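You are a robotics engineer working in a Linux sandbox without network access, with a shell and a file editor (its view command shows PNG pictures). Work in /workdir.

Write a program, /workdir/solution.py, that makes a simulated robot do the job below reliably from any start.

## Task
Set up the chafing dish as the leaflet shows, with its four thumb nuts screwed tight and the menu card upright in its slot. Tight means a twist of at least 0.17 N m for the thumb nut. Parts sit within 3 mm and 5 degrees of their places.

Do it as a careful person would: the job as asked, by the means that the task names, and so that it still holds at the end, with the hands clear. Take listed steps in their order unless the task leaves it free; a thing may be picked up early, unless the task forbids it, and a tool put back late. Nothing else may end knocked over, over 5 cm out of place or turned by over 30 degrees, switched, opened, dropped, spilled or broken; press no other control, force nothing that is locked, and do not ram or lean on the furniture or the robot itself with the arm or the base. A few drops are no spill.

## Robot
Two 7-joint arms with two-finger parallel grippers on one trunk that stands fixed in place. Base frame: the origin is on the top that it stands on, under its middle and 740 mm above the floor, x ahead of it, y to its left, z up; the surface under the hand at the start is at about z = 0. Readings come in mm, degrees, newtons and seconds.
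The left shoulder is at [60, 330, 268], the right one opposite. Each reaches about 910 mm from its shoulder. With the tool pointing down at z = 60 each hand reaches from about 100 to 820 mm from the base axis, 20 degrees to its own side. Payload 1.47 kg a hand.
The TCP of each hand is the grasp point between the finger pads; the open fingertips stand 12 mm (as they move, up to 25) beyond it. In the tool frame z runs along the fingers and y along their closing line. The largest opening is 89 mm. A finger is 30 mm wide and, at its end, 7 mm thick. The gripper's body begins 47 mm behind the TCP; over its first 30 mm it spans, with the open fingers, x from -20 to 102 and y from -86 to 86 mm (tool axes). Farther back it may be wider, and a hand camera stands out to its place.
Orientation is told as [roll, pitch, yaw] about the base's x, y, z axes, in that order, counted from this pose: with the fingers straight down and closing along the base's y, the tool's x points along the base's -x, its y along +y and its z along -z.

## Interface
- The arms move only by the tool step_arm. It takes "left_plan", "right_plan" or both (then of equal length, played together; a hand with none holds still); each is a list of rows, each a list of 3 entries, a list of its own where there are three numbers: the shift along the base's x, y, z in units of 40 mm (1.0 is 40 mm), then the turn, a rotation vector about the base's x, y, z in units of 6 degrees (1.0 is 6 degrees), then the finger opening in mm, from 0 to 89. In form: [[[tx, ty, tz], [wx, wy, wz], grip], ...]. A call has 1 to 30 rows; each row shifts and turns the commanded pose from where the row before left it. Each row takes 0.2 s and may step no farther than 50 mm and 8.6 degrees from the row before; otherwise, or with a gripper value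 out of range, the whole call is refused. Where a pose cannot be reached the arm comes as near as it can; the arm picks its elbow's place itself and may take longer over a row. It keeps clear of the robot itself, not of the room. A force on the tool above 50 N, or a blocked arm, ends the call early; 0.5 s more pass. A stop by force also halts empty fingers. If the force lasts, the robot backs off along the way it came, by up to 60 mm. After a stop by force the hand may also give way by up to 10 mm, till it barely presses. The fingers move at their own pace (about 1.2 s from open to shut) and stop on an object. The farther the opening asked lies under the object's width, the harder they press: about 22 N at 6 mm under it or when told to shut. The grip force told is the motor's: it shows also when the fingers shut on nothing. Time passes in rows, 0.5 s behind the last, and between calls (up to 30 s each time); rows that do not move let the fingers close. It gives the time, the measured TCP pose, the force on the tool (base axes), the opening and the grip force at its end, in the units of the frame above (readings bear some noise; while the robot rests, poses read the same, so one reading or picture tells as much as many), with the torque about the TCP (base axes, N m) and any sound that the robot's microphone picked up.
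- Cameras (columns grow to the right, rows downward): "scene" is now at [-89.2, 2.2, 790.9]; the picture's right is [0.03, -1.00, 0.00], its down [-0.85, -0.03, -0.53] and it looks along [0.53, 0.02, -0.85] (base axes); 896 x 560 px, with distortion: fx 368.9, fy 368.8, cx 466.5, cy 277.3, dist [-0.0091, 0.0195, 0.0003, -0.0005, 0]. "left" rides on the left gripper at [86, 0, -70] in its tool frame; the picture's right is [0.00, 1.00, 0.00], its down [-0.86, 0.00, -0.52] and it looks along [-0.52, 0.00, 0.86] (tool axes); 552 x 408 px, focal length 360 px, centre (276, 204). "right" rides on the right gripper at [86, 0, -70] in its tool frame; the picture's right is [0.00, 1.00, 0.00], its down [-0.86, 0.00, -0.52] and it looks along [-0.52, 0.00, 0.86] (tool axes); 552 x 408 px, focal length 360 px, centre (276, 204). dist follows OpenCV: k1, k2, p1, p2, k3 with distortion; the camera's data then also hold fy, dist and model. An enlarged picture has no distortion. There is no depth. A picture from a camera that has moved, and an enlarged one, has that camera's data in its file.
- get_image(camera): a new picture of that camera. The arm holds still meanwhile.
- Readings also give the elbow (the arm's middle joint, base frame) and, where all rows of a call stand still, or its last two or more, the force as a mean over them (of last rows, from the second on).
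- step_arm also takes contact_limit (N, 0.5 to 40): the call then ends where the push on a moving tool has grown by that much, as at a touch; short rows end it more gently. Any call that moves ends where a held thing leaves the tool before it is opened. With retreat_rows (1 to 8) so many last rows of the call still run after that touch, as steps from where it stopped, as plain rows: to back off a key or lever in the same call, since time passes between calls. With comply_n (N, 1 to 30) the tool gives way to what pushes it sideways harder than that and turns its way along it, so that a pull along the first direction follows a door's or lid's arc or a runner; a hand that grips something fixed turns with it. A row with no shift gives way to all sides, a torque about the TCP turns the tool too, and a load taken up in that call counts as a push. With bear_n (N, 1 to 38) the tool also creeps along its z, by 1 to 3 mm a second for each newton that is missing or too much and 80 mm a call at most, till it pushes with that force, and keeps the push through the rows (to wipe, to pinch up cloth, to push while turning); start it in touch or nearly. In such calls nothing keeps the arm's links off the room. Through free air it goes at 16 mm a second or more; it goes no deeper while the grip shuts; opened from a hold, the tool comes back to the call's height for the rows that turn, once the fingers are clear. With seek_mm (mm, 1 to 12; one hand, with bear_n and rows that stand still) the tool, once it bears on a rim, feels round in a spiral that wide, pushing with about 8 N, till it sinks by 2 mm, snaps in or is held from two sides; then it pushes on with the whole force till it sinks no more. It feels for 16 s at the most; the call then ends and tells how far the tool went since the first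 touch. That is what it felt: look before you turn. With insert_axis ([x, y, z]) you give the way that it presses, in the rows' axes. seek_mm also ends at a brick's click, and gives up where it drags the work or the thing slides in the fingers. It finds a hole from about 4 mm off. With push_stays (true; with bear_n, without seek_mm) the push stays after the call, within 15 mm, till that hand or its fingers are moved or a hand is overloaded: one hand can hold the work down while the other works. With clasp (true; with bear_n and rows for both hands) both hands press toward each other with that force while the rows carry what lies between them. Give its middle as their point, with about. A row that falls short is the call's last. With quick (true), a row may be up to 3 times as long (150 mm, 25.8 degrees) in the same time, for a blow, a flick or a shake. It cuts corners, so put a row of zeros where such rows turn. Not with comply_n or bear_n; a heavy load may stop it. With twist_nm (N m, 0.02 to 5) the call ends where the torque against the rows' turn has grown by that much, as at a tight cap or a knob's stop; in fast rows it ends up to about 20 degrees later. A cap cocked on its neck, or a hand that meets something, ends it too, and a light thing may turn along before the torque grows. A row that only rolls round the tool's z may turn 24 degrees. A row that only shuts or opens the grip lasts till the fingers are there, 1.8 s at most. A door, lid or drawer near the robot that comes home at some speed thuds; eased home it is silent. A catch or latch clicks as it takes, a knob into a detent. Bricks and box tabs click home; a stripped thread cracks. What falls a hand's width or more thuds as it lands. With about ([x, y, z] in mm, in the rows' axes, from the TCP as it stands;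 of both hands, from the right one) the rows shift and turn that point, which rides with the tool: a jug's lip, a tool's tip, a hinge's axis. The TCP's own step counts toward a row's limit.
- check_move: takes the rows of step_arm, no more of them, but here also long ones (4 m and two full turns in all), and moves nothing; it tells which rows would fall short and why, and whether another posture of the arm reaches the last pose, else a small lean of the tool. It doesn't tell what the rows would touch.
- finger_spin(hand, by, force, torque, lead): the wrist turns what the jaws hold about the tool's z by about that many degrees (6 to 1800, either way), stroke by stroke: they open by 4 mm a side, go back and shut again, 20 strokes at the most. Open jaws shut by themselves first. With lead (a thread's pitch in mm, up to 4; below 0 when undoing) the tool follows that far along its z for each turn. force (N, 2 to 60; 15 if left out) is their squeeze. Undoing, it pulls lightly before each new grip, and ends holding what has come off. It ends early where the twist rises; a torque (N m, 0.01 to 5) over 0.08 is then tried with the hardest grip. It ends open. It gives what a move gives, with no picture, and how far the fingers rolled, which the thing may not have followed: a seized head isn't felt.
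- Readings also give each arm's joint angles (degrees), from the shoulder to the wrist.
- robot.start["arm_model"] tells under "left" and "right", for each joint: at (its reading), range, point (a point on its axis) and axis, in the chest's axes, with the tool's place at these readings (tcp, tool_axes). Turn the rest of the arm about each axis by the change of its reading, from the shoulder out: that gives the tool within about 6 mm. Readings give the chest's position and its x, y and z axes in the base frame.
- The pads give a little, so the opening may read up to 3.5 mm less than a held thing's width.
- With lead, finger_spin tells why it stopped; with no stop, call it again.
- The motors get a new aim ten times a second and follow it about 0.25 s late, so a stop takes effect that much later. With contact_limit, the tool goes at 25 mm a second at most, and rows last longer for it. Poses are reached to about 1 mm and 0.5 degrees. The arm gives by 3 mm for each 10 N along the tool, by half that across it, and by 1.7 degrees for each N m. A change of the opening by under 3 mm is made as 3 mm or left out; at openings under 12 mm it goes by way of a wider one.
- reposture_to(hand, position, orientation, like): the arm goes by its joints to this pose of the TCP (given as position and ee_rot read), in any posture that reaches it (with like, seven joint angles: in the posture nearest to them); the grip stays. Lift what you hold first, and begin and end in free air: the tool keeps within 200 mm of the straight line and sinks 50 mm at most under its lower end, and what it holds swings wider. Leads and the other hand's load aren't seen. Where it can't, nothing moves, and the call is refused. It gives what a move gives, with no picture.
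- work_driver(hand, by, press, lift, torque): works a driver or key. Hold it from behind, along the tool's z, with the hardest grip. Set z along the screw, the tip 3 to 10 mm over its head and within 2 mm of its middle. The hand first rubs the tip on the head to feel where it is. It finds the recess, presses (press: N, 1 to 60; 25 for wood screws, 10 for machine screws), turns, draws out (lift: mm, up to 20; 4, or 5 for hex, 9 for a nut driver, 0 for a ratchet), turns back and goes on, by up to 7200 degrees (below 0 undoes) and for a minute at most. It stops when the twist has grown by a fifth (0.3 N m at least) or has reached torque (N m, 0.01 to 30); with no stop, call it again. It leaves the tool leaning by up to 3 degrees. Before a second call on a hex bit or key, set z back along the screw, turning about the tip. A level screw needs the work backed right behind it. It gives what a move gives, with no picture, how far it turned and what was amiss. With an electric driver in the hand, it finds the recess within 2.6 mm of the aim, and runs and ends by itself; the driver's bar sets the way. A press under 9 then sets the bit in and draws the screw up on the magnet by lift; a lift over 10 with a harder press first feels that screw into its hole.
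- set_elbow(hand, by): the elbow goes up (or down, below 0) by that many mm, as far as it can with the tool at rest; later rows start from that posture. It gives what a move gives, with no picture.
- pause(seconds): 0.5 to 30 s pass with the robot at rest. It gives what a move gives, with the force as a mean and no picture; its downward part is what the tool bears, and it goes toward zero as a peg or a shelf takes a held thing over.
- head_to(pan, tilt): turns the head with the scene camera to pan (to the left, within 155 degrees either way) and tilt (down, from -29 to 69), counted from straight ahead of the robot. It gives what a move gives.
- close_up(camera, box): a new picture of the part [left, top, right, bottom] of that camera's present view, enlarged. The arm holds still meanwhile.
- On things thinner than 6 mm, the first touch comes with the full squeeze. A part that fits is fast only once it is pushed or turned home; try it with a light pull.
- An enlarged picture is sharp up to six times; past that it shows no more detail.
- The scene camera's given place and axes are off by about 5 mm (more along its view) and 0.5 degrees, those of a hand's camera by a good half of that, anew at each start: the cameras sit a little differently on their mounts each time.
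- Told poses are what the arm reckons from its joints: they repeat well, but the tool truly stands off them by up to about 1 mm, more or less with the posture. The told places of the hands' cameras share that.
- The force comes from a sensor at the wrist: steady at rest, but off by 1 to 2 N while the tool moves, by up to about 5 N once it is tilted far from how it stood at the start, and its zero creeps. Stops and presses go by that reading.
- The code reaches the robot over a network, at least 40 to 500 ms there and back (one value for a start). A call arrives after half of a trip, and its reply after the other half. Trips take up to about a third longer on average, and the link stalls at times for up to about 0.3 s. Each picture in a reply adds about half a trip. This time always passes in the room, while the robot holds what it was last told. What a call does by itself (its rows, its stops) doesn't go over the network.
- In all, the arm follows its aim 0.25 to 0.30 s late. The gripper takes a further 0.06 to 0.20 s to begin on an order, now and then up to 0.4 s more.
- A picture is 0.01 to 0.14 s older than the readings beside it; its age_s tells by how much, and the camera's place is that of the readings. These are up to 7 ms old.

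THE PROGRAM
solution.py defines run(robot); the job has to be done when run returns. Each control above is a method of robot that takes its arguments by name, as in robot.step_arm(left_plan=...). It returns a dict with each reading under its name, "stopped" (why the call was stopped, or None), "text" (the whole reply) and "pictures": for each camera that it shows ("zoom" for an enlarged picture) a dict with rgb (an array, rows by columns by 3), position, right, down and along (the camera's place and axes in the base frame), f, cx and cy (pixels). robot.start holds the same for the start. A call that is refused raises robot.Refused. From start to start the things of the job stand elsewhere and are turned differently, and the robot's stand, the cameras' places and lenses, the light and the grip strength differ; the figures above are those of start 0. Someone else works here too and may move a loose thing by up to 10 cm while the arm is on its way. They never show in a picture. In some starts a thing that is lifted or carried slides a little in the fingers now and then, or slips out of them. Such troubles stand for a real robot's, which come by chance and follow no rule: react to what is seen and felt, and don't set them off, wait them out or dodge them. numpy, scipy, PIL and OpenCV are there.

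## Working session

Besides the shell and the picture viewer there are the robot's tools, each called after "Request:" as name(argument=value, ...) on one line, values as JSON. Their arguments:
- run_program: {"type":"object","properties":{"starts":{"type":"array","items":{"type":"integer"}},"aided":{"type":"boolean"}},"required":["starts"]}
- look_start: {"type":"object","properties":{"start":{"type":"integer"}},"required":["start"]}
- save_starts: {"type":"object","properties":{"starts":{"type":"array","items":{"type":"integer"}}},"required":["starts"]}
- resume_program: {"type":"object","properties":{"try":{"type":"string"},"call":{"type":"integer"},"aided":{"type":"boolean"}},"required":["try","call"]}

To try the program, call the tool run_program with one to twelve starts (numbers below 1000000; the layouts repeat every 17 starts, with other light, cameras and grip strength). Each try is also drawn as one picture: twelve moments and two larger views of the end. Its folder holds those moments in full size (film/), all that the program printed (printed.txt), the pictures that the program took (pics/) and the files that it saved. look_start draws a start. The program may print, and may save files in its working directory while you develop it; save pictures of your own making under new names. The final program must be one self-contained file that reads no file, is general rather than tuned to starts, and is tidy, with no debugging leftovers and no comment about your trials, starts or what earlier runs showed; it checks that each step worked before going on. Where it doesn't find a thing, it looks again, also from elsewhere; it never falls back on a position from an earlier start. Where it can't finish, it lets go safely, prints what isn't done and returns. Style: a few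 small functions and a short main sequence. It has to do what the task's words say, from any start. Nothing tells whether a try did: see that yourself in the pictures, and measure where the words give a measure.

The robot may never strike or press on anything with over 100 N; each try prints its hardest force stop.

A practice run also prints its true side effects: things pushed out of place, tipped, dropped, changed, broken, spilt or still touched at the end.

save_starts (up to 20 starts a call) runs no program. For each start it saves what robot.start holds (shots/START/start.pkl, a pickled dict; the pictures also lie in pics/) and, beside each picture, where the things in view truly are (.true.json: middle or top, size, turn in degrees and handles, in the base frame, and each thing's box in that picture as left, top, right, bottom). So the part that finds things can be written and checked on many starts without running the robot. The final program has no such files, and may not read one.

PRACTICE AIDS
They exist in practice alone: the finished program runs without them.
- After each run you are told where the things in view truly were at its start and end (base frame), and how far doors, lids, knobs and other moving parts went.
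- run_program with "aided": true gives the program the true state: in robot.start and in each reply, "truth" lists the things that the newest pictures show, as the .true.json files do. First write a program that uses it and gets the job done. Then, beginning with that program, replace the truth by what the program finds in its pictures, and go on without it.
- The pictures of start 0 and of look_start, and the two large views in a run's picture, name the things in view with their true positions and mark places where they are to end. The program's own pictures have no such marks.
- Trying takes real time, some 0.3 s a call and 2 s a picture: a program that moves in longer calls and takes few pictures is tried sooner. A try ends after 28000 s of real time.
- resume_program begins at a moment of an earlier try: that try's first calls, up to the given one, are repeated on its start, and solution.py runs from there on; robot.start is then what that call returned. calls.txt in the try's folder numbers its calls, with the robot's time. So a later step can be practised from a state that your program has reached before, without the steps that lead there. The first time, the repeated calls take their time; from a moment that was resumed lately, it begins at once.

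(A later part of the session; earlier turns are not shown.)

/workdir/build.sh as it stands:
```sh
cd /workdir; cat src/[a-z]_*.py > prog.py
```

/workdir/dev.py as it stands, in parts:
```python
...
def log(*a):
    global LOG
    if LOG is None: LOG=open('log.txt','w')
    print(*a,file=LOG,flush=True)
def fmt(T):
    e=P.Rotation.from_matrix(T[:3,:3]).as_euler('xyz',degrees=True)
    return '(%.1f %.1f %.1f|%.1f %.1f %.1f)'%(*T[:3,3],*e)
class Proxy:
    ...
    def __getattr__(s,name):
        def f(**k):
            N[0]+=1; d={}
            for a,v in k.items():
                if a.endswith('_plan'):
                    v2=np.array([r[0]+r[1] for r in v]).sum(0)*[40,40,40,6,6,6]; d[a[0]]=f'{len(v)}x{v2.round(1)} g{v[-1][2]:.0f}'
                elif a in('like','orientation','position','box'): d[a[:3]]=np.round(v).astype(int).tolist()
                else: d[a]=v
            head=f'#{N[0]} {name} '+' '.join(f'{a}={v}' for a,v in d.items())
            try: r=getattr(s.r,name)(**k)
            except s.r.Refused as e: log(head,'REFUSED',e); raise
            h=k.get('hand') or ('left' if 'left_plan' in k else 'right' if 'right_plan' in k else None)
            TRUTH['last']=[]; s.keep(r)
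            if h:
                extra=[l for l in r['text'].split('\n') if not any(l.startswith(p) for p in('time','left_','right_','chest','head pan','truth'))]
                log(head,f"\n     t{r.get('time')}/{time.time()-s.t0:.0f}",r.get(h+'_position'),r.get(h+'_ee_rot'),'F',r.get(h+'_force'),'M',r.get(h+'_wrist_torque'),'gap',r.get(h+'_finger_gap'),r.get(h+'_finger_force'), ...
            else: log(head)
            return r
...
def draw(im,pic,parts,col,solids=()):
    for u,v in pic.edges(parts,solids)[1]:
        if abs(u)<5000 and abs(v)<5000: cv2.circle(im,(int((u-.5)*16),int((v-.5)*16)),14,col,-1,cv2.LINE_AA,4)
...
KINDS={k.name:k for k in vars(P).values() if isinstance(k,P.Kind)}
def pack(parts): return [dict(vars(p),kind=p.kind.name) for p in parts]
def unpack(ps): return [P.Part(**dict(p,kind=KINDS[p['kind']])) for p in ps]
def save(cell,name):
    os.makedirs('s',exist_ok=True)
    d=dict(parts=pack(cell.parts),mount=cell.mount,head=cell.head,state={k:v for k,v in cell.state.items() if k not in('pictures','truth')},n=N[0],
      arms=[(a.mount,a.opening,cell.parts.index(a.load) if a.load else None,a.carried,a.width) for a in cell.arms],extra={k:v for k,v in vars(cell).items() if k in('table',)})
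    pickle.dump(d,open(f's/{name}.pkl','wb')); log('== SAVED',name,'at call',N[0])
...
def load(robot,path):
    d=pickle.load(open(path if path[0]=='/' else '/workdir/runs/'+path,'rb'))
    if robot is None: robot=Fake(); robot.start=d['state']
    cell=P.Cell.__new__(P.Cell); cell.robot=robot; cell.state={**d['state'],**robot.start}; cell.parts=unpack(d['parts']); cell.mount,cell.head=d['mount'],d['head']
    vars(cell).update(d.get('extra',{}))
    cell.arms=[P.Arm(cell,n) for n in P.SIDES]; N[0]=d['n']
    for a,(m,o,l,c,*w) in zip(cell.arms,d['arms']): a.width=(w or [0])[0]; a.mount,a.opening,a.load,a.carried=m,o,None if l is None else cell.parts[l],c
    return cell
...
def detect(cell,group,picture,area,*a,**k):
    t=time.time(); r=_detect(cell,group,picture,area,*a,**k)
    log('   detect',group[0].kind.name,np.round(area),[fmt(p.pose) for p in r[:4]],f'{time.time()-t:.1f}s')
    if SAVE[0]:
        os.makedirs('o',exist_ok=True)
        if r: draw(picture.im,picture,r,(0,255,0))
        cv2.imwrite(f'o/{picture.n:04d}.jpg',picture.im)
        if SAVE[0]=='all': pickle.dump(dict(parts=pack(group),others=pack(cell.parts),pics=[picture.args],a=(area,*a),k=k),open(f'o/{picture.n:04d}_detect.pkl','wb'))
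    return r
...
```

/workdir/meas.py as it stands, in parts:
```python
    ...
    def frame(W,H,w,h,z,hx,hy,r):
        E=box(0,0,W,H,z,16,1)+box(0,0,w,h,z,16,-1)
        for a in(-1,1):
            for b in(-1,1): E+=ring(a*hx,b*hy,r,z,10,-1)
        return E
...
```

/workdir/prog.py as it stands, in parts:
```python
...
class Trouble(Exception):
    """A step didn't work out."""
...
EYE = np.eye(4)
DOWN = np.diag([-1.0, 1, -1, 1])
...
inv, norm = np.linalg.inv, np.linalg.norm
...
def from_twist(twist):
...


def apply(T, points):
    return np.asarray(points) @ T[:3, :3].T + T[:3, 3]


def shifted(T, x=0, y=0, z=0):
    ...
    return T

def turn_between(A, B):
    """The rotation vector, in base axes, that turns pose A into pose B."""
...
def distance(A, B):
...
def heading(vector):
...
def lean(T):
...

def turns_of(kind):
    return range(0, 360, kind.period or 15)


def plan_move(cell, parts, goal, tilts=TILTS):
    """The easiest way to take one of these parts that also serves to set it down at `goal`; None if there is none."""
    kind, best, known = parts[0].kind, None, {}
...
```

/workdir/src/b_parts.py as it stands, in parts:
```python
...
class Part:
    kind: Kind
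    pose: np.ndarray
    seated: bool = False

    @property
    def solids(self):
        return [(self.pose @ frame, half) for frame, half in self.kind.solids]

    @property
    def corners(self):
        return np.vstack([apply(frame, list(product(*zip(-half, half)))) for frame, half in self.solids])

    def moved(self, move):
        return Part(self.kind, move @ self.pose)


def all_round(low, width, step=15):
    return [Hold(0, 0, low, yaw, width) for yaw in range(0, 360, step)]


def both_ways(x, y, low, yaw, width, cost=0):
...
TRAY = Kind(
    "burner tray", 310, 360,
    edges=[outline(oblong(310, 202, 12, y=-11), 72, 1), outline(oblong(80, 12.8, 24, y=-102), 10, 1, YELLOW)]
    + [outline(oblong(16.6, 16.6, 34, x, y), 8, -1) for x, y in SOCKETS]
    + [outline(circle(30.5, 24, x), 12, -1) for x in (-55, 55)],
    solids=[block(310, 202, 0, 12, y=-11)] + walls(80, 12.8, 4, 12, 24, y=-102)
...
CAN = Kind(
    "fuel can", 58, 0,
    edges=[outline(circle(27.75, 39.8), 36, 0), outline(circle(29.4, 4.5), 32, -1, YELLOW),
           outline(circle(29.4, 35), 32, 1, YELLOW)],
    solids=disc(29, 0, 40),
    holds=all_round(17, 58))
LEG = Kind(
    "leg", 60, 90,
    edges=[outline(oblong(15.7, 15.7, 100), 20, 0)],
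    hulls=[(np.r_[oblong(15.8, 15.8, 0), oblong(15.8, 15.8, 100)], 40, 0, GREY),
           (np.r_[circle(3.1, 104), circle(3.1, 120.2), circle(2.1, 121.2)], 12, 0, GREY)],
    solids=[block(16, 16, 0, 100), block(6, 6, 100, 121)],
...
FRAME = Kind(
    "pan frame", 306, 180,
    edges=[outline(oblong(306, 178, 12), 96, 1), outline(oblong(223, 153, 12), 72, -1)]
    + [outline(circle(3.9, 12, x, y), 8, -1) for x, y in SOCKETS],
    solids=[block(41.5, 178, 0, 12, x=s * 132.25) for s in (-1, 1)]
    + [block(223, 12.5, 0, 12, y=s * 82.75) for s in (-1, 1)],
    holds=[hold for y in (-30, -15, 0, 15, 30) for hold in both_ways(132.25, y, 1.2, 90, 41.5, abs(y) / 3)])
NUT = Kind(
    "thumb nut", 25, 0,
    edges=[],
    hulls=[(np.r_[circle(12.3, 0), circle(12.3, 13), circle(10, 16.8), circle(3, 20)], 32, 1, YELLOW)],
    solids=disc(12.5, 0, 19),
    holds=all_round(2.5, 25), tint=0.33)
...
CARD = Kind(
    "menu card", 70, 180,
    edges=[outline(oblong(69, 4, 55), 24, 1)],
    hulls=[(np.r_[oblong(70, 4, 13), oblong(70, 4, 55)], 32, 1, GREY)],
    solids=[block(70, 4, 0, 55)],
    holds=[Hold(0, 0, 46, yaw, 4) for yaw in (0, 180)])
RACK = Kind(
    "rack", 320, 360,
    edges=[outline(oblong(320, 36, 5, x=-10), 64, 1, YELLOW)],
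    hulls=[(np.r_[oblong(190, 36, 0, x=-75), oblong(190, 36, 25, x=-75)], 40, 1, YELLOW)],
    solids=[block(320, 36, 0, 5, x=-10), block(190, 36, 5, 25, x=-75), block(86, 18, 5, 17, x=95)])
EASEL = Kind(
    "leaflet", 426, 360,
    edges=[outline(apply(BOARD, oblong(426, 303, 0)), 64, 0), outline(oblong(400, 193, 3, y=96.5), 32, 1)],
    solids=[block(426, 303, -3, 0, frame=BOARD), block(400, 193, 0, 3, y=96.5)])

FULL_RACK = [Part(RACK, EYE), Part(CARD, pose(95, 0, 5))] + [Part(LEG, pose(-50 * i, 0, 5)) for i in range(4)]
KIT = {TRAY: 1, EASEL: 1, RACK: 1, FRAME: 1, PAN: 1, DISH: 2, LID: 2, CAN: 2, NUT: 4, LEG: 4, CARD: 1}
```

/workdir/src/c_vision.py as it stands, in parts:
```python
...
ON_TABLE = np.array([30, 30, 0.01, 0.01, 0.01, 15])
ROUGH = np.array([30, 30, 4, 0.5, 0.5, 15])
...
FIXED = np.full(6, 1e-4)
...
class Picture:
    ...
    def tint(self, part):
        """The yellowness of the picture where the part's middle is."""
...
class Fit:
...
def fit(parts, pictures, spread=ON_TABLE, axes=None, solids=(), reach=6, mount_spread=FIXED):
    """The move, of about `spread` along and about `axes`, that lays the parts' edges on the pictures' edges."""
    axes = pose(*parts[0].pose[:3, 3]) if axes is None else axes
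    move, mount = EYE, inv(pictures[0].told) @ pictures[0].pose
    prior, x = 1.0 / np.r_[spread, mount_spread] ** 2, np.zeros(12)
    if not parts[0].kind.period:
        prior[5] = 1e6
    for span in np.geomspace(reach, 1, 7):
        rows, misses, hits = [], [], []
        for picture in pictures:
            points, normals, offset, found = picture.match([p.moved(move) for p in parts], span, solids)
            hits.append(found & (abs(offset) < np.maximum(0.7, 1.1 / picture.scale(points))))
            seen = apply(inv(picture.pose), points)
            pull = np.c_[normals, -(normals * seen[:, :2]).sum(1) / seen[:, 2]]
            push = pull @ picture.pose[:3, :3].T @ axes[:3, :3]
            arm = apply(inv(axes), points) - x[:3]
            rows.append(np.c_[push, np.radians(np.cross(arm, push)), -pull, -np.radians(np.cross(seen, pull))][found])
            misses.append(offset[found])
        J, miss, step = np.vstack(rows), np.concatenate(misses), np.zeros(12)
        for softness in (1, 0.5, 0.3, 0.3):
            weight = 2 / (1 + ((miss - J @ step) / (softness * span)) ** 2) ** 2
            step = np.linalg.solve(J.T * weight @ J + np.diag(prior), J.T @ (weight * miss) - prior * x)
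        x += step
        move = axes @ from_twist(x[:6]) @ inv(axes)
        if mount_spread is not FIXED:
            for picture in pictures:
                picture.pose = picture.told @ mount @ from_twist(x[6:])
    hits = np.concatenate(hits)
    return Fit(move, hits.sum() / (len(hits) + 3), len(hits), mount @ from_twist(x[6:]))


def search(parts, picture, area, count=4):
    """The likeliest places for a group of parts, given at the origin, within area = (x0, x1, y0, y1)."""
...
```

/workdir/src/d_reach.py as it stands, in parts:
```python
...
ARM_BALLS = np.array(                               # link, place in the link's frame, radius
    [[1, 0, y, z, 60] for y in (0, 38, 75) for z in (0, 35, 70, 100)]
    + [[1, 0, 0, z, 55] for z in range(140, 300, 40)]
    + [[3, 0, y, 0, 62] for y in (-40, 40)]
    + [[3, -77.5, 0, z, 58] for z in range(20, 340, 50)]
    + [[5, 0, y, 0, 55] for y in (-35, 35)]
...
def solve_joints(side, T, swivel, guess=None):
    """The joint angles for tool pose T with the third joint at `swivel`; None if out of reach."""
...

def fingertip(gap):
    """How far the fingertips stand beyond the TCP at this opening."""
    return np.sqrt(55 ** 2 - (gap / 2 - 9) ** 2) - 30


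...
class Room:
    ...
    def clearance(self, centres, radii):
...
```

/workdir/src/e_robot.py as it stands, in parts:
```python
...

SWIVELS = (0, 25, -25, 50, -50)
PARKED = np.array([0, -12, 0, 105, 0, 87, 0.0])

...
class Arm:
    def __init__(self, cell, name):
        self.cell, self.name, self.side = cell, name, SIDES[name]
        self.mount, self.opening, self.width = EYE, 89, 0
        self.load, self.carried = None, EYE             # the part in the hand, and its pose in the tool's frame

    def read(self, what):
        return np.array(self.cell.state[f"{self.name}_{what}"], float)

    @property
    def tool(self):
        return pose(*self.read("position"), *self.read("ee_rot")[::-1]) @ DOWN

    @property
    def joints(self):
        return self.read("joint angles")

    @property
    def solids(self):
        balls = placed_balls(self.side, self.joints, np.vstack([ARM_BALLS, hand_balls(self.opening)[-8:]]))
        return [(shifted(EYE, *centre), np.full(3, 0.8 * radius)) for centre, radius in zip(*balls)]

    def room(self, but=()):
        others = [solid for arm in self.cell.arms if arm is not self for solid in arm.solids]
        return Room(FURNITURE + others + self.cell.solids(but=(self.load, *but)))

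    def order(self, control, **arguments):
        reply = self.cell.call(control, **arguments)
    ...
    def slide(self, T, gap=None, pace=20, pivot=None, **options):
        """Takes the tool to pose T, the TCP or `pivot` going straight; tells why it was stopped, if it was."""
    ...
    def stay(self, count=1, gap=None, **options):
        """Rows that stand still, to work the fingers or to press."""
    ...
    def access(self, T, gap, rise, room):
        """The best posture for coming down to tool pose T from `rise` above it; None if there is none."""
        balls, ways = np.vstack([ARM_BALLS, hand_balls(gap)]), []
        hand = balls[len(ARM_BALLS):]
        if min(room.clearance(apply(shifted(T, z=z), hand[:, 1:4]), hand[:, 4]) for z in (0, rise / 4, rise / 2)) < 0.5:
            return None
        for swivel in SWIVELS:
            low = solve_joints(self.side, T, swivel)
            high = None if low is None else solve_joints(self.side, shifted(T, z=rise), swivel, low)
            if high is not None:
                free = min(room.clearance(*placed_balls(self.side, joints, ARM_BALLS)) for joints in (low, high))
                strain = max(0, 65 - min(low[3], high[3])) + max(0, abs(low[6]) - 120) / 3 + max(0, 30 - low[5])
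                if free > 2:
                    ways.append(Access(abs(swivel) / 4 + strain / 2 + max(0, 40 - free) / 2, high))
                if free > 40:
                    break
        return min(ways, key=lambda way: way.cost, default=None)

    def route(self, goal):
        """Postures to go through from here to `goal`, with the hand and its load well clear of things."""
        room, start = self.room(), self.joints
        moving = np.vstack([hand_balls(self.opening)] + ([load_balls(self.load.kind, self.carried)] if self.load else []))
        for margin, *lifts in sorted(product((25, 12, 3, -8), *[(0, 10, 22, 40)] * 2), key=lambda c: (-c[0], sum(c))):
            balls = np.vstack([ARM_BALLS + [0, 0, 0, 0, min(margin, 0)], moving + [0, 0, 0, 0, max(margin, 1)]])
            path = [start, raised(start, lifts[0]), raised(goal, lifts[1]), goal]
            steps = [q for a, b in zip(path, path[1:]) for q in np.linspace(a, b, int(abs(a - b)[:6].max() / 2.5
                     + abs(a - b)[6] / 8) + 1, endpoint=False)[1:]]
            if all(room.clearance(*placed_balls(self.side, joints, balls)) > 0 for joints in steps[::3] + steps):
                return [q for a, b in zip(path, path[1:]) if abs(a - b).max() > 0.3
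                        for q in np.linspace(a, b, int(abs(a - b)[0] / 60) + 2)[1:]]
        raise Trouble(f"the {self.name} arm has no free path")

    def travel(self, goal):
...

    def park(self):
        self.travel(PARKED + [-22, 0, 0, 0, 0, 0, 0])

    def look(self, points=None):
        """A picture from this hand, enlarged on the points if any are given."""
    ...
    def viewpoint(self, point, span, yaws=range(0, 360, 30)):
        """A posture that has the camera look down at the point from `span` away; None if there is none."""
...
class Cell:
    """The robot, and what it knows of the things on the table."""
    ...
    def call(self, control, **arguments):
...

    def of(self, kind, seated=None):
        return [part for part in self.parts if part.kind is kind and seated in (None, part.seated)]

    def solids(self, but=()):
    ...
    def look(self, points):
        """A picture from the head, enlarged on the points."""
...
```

```bash
cd /workdir
python3 - <<'E'
import re
def sub(path,old,new,count=1):
    s=open(path).read(); assert old in s,(path,old); open(path,'w').write(s.replace(old,new,count))
b='src/b_parts.py'
sub(b,'''    seated: bool = False
''','''    base: "Part" = None                             # the part that it sits in or on

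    @property
    def root(self):
        return self.base.root if self.base else self
''')
sub(b,"holds=[hold for y in (-30, -15, 0, 15, 30) for hold in both_ways(132.25, y, 1.2, 90, 41.5, abs(y) / 3)])","holds=both_ways(132.25, 0, -8, 90, 41.5) + both_ways(132.25, 0, 0.7, 90, 41.5, 15))")
sub(b,"FULL_RACK = [Part(RACK, EYE), Part(CARD, pose(95, 0, 5))] + [Part(LEG, pose(-50 * i, 0, 5)) for i in range(4)]","IN_RACK = [Part(CARD, pose(95, 0, 5))] + [Part(LEG, pose(-50 * i, 0, 5)) for i in range(4)]")
c='src/c_vision.py'
sub(c,'''        rows, misses, hits = [], [], []''','''        rows, misses, hits, ways = [], [], [], []''')
sub(c,'''            arm = apply(inv(axes), points) - x[:3]
''','''            arm = apply(inv(axes), points) - x[:3]
            ways.append(push[:, :2] / (norm(push[:, :2], axis=1)[:, None] + 1e-9))
''')
sub(c,'''    hits = np.concatenate(hits)
    return Fit(move, hits.sum() / (len(hits) + 3), len(hits), mount @ from_twist(x[6:]))''','''    hits, ways = np.concatenate(hits), np.vstack(ways)
    worst = np.linalg.eigvals(np.linalg.solve(ways.T @ ways + np.eye(2), ways.T * hits @ ways + 0.3 * np.eye(2))).real
    return Fit(move, min(hits.sum() / (len(hits) + 3), 1.6 * worst.min()), len(hits), mount @ from_twist(x[6:]))''')
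sub(c,"    if not parts[0].kind.period:\n","    if not parts[0].kind.period and lean(parts[0].pose) < 45:\n")
e='src/e_robot.py'
sub(e,'''    def of(self, kind, seated=None):
        return [part for part in self.parts if part.kind is kind and seated in (None, part.seated)]
''','''    @property
    def tray(self):
        return self.of(TRAY)[0]

    def of(self, kind):
        return [part for part in self.parts if part.kind is kind]

    def group(self, part):
        """The parts that move as one with this part, the lowest first."""
        return [part.root] + [other for other in self.parts if other.base and other.root is part.root]
''')
sub(e,'''    def park(self):
        self.travel(PARKED + [-22, 0, 0, 0, 0, 0, 0])''','''    def park(self):
        if abs(self.joints - PARKED).max() > 3:
            self.travel(PARKED)''')
sub(e,"PARKED = np.array([0, -12,","PARKED = np.array([-22, -12,")
sub(e,"*[(0, 10, 22, 40)] * 2)","*[(0, 3, 7, 12, 22, 40)] * 2)")
sub(e,"SWIVELS = (0, 25, -25, 50, -50)","SWIVELS = (0, -20, 20, -40, 40, -60, 60)")
sub(e,'''        if min(room.clearance(apply(shifted(T, z=z), hand[:, 1:4]), hand[:, 4]) for z in (0, rise / 4, rise / 2)) < 0.5:''','''        if min(room.clearance(apply(backed(T, h), hand[:, 1:4]), hand[:, 4]) for h in (0, rise / 4, rise / 2)) < 0.3:''')
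sub(e,"solve_joints(self.side, shifted(T, z=rise), swivel, low)","solve_joints(self.side, backed(T, rise), swivel, low)")
sub('src/d_reach.py','''def fingertip(gap):''','''def backed(T, height):
    """Tool pose T drawn back by `height`, as straight up as the fingers can go along what they straddle."""
    up = np.array([0, 0, 1.0]) - T[2, 1] * T[:3, 1]
    return shifted(T, *up * height / norm(up))


def fingertip(gap):''')
E
cat > src/f_finding.py <<'E'
# ---------------------------------------------------------------- finding things

WORK_AREA = (30, 1050, -600, 680)
SURE = {CAN: 0.5, NUT: 0.35, RACK: 0.4, LEG: 0.45, CARD: 0.45, EASEL: 0.68}


class Lost(Trouble):
    """A part is not where it was thought to be."""

    def __init__(self, part):
        super().__init__(f"the {part.kind.name} is not where it should be")
        self.part = part


def is_sure(kind, found, share=1.0):
    return found.quality > max(0.35, share * SURE.get(kind, 0.6)) and found.count >= 12


def around(point, reach):
    return point[0] - reach, point[0] + reach, point[1] - reach, point[1] + reach


def area_corners(area, z=0):
    return np.array(list(product(area[:2], area[2:], [z])), float)


def covers(part, point):
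    corners, local = apply(inv(part.pose), part.corners), apply(inv(part.pose), point)
    return ((corners.min(0) < local) & (local < corners.max(0)))[:2].all()


def levelled(T, z=0):
    return pose(*T[:2, 3], z, heading(T[:3, 0]))


def move_all(parts, move):
    for part in parts:
        part.pose = move @ part.pose


def detect(cell, group, picture, area, count=1, but=()):
    """Up to `count` poses on the table, clear of known things, at which the picture shows such a group of parts."""
    kind, solids, found = group[0].kind, cell.solids(but), []
    known = [part for part in cell.parts if part not in but]
    fits = [(fit([part.moved(T) for part in group], [picture], ROUGH, solids=solids, reach=10), T)
            for T in search(group, picture, area, 2 * count + 3)]
    for result, T in sorted(fits, key=lambda pair: -pair[0].quality):
        new = group[0].moved(levelled(result.move @ T))
        if is_sure(kind, result) and picture.tint(new) > kind.tint and not any(
                covers(part, new.pose[:3, 3]) or covers(new, part.pose[:3, 3]) for part in known + found):
            found.append(new)
    return [part.pose for part in found[:count]]


def refit(cell, parts, pictures, spread=ON_TABLE, **options):
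    """Fits the parts as one body, and takes their new poses if the pictures bear them out."""
    found = fit(parts, pictures, spread, solids=cell.solids(but=parts), **options)
    if not is_sure(parts[0].kind, found, 0.75):
        return None
    move_all(parts, found.move)
    return found


def survey(cell, picture, area):
    """Adds the parts of the kit that are not yet known."""
    for kind, count in KIT.items():
        missing, contents = count - len(cell.of(kind)), IN_RACK * (kind is RACK)
        for T in detect(cell, [Part(kind, EYE)] + contents, picture, area, missing) if missing else ():
            new = Part(kind, T)
            cell.parts += [new] + [Part(part.kind, T @ part.pose, new) for part in contents]


def views_of(cell, point, reach):
    """Pictures in which to look for something within `reach` of the point: from the head, then from the hands."""
    yield cell.look(area_corners(around(point, reach)))
    for arm in sorted(cell.arms, key=lambda arm: norm(arm.tool[:2, 3] - point[:2])):
        joints = None if arm.load else arm.viewpoint(np.r_[point[:2], 0], 360)
        if joints is not None:
            arm.travel(joints)
            picture = arm.look()
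            arm.park()
            yield picture


def relocate(cell, group, pictures):
    """Looks for a group of parts that someone may have moved along the table; tells whether it was found."""
    root = group[0]
    for picture in pictures:
        upright = [part.moved(inv(levelled(root.pose))) for part in group]
        for T in detect(cell, upright, picture, around(root.pose[:3, 3], 130), but=group):
            turn = min(turns_of(root.kind), key=lambda yaw: norm(turn_between(T @ pose(yaw=yaw), root.pose)))
            move_all(group, T @ pose(yaw=turn) @ inv(root.pose))
            return True
    return False


def find(cell, part):
    """Finds a part again."""
    if not relocate(cell, cell.group(part), views_of(cell, part.root.pose[:3, 3], 130 + part.root.kind.size / 3)):
        raise Trouble(f"the {part.kind.name} can't be found")


def overview(cell):
    for arm in cell.arms:
        arm.park()
    return cell.look(area_corners((130, 900, -480, 480)))


def review(cell):
    """Sees from the head whether things still stand where they stood, and follows those that don't."""
    picture = overview(cell)
    for group in [cell.group(part) for part in cell.parts if not part.base]:
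        root = group[0]
        seen = fit(group, [picture], solids=cell.solids(but=group))
        if seen.count >= 12 and not is_sure(root.kind, seen, 0.75) and lean(root.pose) < 1 and root.pose[2, 3] < 1:
            relocate(cell, group, [cell.look(area_corners(around(root.pose[:3, 3], 130 + root.kind.size / 3)))])


def calibrate(arm):
    """Finds how the hand's camera truly sits, from views of the tray from all sides; tells whether that went well."""
    cell, tray, pictures = arm.cell, arm.cell.tray, []
    for first, x, span in ((0, 0, 330), (90, 90, 200), (180, 0, 330), (270, -90, 200)):
        joints = arm.viewpoint(apply(tray.pose, [x, -11, 12]), span, range(first, first + 90, 30))
        if joints is not None:
            arm.travel(joints)
            pictures.append(arm.look())
            if not refit(cell, [tray], pictures[-1:], ROUGH, reach=15):
                return False
            tray.pose = levelled(tray.pose)
    found = refit(cell, [tray], pictures, [5, 5, 0.1, 0.02, 0.02, 2], reach=8, mount_spread=[3, 3, 3, 0.4, 0.4, 0.4])
    if found and found.quality > 0.65:
        arm.mount = found.mount
    return arm.mount is not EYE


def get_ready(cell):
    """Finds all the parts and calibrates the cameras on the tray."""
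    for arm in cell.arms:
        arm.slide(shifted(arm.tool, z=430 - arm.tool[2, 3]), pace=35)
    cell.call("head_to", pan=0, tilt=52)
    cell.head = cell.call("get_image", camera="scene")["pictures"]["scene"]
    survey(cell, overview(cell), WORK_AREA)
    if not cell.of(TRAY):
        raise Trouble("the burner tray can't be found")
    for arm in cell.arms:
        for _ in range(3):
            done = calibrate(arm)
            arm.park()
            if done:
                break
            find(cell, cell.tray)
    picture = overview(cell)
    cell.mount = fit([cell.tray], [picture], FIXED, reach=15, mount_spread=[5, 5, 7, 0.5, 0.5, 0.5]).mount
    for root in [part for part in cell.parts if not part.base and part is not cell.tray]:
        refit(cell, cell.group(root), [picture], reach=12)
    survey(cell, picture, WORK_AREA)


E
cat > src/g_handling.py <<'E'
# ---------------------------------------------------------------- taking and setting down

RISE = 100
TILTS = (0, 12, -12, 24, -24, 36, -36, 48, -48)


@dataclass
class Seat:
    """Where a part belongs on its base, and how deep it goes in."""
    kind: Kind
    base: Part
    local: np.ndarray
    depth: float

    @property
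    def pose(self):
        return levelled(self.base.pose @ self.local, self.base.pose[2, 3] + self.local[2, 3])


@dataclass
class Plan:
    cost: float
    arm: Arm
    part: Part
    hold: Hold
    grasp: np.ndarray                               # the tool's pose in the part's frame
    joints: np.ndarray


def grasp_pose(hold, tilt):
    height = hold.low + 15 * (np.cos(np.radians(tilt)) + abs(np.sin(np.radians(tilt))))
    return pose(hold.x, hold.y, height, hold.yaw, tilt) @ DOWN @ pose(z=15 - fingertip(hold.width))


def plan_move(cell, parts, goal, rise, tilts=TILTS):
    """The easiest way to take one of these parts that also serves to set it down at `goal`; None if there is none."""
    kind, best, known = parts[0].kind, None, {}
    rooms = {arm: arm.room() for arm in cell.arms}

    def access(arm, T, gap, height):
        key = arm, gap, (T.round(2) + 0.0).tobytes()
        if key not in known:
            known[key] = arm.access(T, gap, height, rooms[arm])
        return known[key]

    for tilt, arm, hold in product(tilts, cell.arms, kind.holds):
        grasp, base_cost = grasp_pose(hold, tilt), hold.cost + abs(tilt) * 0.8
        for part, turn in product(parts, turns_of(kind)):
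            if best and base_cost >= best.cost:
                break
            take = access(arm, part.pose @ grasp, hold.width + 14, RISE)
            put = take and access(arm, goal @ pose(yaw=turn) @ grasp, hold.width + 8, rise)
            if put:
                cost = base_cost + take.cost + put.cost + abs(take.joints - put.joints).max() / 40
                if not best or cost < best.cost:
                    best = Plan(cost, arm, part, hold, grasp, take.joints)
    return best


def glide(arm, T, **options):
    stopped = arm.slide(T, **options)
    if stopped:
        raise Trouble(f"the {arm.name} hand was stopped: {stopped}")


def settle(arm, goal):
    """Takes the load to pose `goal` as exactly as it goes; the last small steps are halved, as they overshoot."""
    glide(arm, goal @ inv(arm.carried))
    for _ in range(4):
        miss, turn = goal[:3, 3] - arm.load.pose[:3, 3], turn_between(arm.load.pose, goal)
        turn *= abs(turn) > 45 / max(arm.load.kind.size, 80)
        if norm(miss[:2]) < 0.4 and not turn.any():
            break
        middle = pose(*arm.load.pose[:3, 3])
        glide(arm, middle @ from_twist(0.55 * np.r_[miss[:2], 0, turn]) @ inv(middle) @ arm.tool)


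def finger_axes(arm):
    """Upright axes at the pads, with y along the closing line."""
    return pose(*apply(arm.tool, [0, 0, 12]), heading(arm.tool[:3, 1]) - 90)


def check_load(arm, more=()):
    """Sees whether the part still lies in the fingers as it did, and if not, how it lies now."""
    part, cell = arm.load, arm.cell
    pictures = [arm.look(part.corners), *more]
    as_before = fit([part], pictures, np.full(6, 0.1), solids=cell.solids(but=[part]), reach=2)
    found = refit(cell, [part], pictures, [0.7, 0.3, 5, 2, 6, 1], axes=finger_axes(arm), reach=8)
    if found and (part.kind.size > 100 or found.quality > as_before.quality + 0.12):
        arm.carried = inv(arm.tool) @ part.pose
    elif not is_sure(part.kind, as_before, 0.75):
        raise Lost(part)
    part.pose = arm.tool @ arm.carried


def approach(plan):
    """Brings the open fingers down to just over the part, following it by eye."""
    arm, part, hold = plan.arm, plan.part, plan.hold
    height = max(half[2] + frame[2, 3] for frame, half in part.kind.solids) - hold.low + 10
    arm.travel(plan.joints)
    arm.stay(gap=max(hold.width + 30, 70))
    for _ in range(4):
        if not refit(arm.cell, [part], [arm.look(part.corners)], reach=12):
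            raise Lost(part)
        target = backed(part.pose @ plan.grasp, height)
        if distance(arm.tool, target) < 3:
            return
        glide(arm, target, gap=hold.width + 14)
    raise Lost(part)


def pick(plan):
    arm, part, width = plan.arm, plan.part, plan.hold.width
    approach(plan)
    glide(arm, part.pose @ plan.grasp, contact_limit=6)
    arm.stay(gap=0)
    seen = refit(arm.cell, [part], [arm.look(part.corners)], [2, 2, 0.01, 0.5, 0.05, 2], axes=finger_axes(arm), reach=3)
    if not seen or not -3.8 < arm.read("finger_gap") - width < 2:
        raise Lost(part)
    arm.load, arm.carried, arm.width, part.base = part, inv(arm.tool) @ part.pose, width, None
    glide(arm, shifted(arm.tool, z=35), pace=12)


def reared(arm, T):
    """The posture that holds the load at pose T with its free end up, which eases the grip; None if there is none."""
    room, grip = arm.room(), pose(*(T @ inv(arm.carried))[:3, 3])
    axis = np.cross(T[:3, 3] - grip[:3, 3], [0, 0, 1])
    for angle in (65, 50, 35):
        turn = grip @ from_twist(np.r_[0, 0, 0, angle * axis / norm(axis)]) @ inv(grip)
        way = arm.access(shifted(turn @ T @ inv(arm.carried), z=25), arm.width, 0, room)
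        if way:
            return way.joints


def carry(arm, goal, rise):
    """Takes the load to `rise` over `goal`, turned in the handiest of the ways that come to the same; tells which."""
    room, ways = arm.room(), []
    for turn in turns_of(arm.load.kind):
        way = arm.access(goal @ pose(yaw=turn) @ inv(arm.carried), arm.width + 8, rise, room)
        if way:
            ways.append((way.cost + abs(way.joints - arm.joints).max() / 40, turn, way.joints))
    if not ways:
        raise Trouble(f"the {arm.load.kind.name} can't be set down as it is held")
    _, turn, joints = min(ways, key=lambda way: way[0])
    if arm.load.kind is FRAME and distance(arm.load.pose, goal) > 100:
        level = goal[2, 3] + rise
        for via in [reared(arm, levelled(T, level)) for T in (arm.load.pose, goal @ pose(yaw=turn))]:
            if via is not None:
                arm.travel(via)
    arm.travel(joints)
    return turn


def aim(arm, seat, turn, height):
    """Looks at the load and at what it goes on, and takes it to `height` over its seat."""
    cell, stand, more = arm.cell, arm.cell.group(seat.base), []
    if not refit(cell, stand, [arm.look()], [3, 3, 0.01, 0.01, 0.01, 1], reach=4):
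        raise Lost(stand[0])
    if arm.load.kind.size > 200:
        more = [cell.look(np.vstack([arm.load.corners, stand[0].corners]))]
        fit(stand, more, FIXED, solids=cell.solids(but=stand), reach=4, mount_spread=[2, 2, 2, 0.2, 0.2, 0.2])
    check_load(arm, more)
    settle(arm, shifted(seat.pose @ pose(yaw=turn), z=height))


def lower(arm, level, limit=6):
    """Lowers the load till it touches; tells how far over `level` it then is."""
    arm.slide(shifted(arm.tool, z=level - 2 - arm.load.pose[2, 3]), pace=3, contact_limit=limit)
    return arm.load.pose[2, 3] - level


def withdraw(arm):
    """Opens the fingers and draws them back."""
    arm.stay(gap=max(arm.opening, arm.read("finger_gap") + 9))
    arm.load = None
    glide(arm, backed(arm.tool, 25), pace=8)
    glide(arm, shifted(arm.tool, z=RISE - 25), gap=max(arm.opening, 50))


E
python3 - <<'E'
def sub(path,old,new,count=1):
    s=open(path).read(); assert old in s,(path,old); open(path,'w').write(s.replace(old,new,count))
sub('src/b_parts.py','''def all_round(''','''def turns_of(kind):
    """The turns about its upright axis after which a part looks the same."""
    return range(0, 360, kind.period or 15)


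def all_round(''')
sub('src/b_parts.py',"NUT: 4, LEG: 4, CARD: 1}","NUT: 4}")
d='dev.py'
sub(d,"def pack(parts): return [dict(vars(p),kind=p.kind.name) for p in parts]\ndef unpack(ps): return [P.Part(**dict(p,kind=KINDS[p['kind']])) for p in ps]",
'''def pack(parts): return [dict(vars(p),kind=p.kind.name,base=parts.index(p.base) if p.base in parts else None) for p in parts]
def unpack(ps):
    out=[P.Part(KINDS[p['kind']],p['pose']) for p in ps]
    for q,p in zip(out,ps):
        vars(q).update({k:v for k,v in p.items() if k not in('kind','base','seated')})
        if p.get('base') is not None: q.base=out[p['base']]
    return out''')
sub(d,"[fmt(p.pose) for p in r[:4]]","[fmt(T) for T in r[:4]]")
sub(d,"if r: draw(picture.im,picture,r,(0,255,0))","for T in r: draw(picture.im,picture,[p.moved(T) for p in group],(0,255,0))")
sub(d,"extra={k:v for k,v in vars(cell).items() if k in('table',)}","extra={k:v for k,v in vars(cell).items() if k not in('robot','state','parts','arms','mount','head')}")
sub(d,"                log(head,f","                if 'leant' in r['text']: log('== LEANT')\n                log(head,f")
E
sh build.sh
cat > solution.py <<'E'
import sys; sys.path.insert(0,'/workdir')
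from exp import *
@guard
def run(robot):
    dev.SAVE[0]=True
    cell=Cell(robot); get_ready(cell); save(cell,'ready')
    log('== FOUND',{k.name:len(cell.of(k)) for k in KIT if len(cell.of(k))!=KIT[k]})
    review(cell)
E
```

```text
(no output)
```

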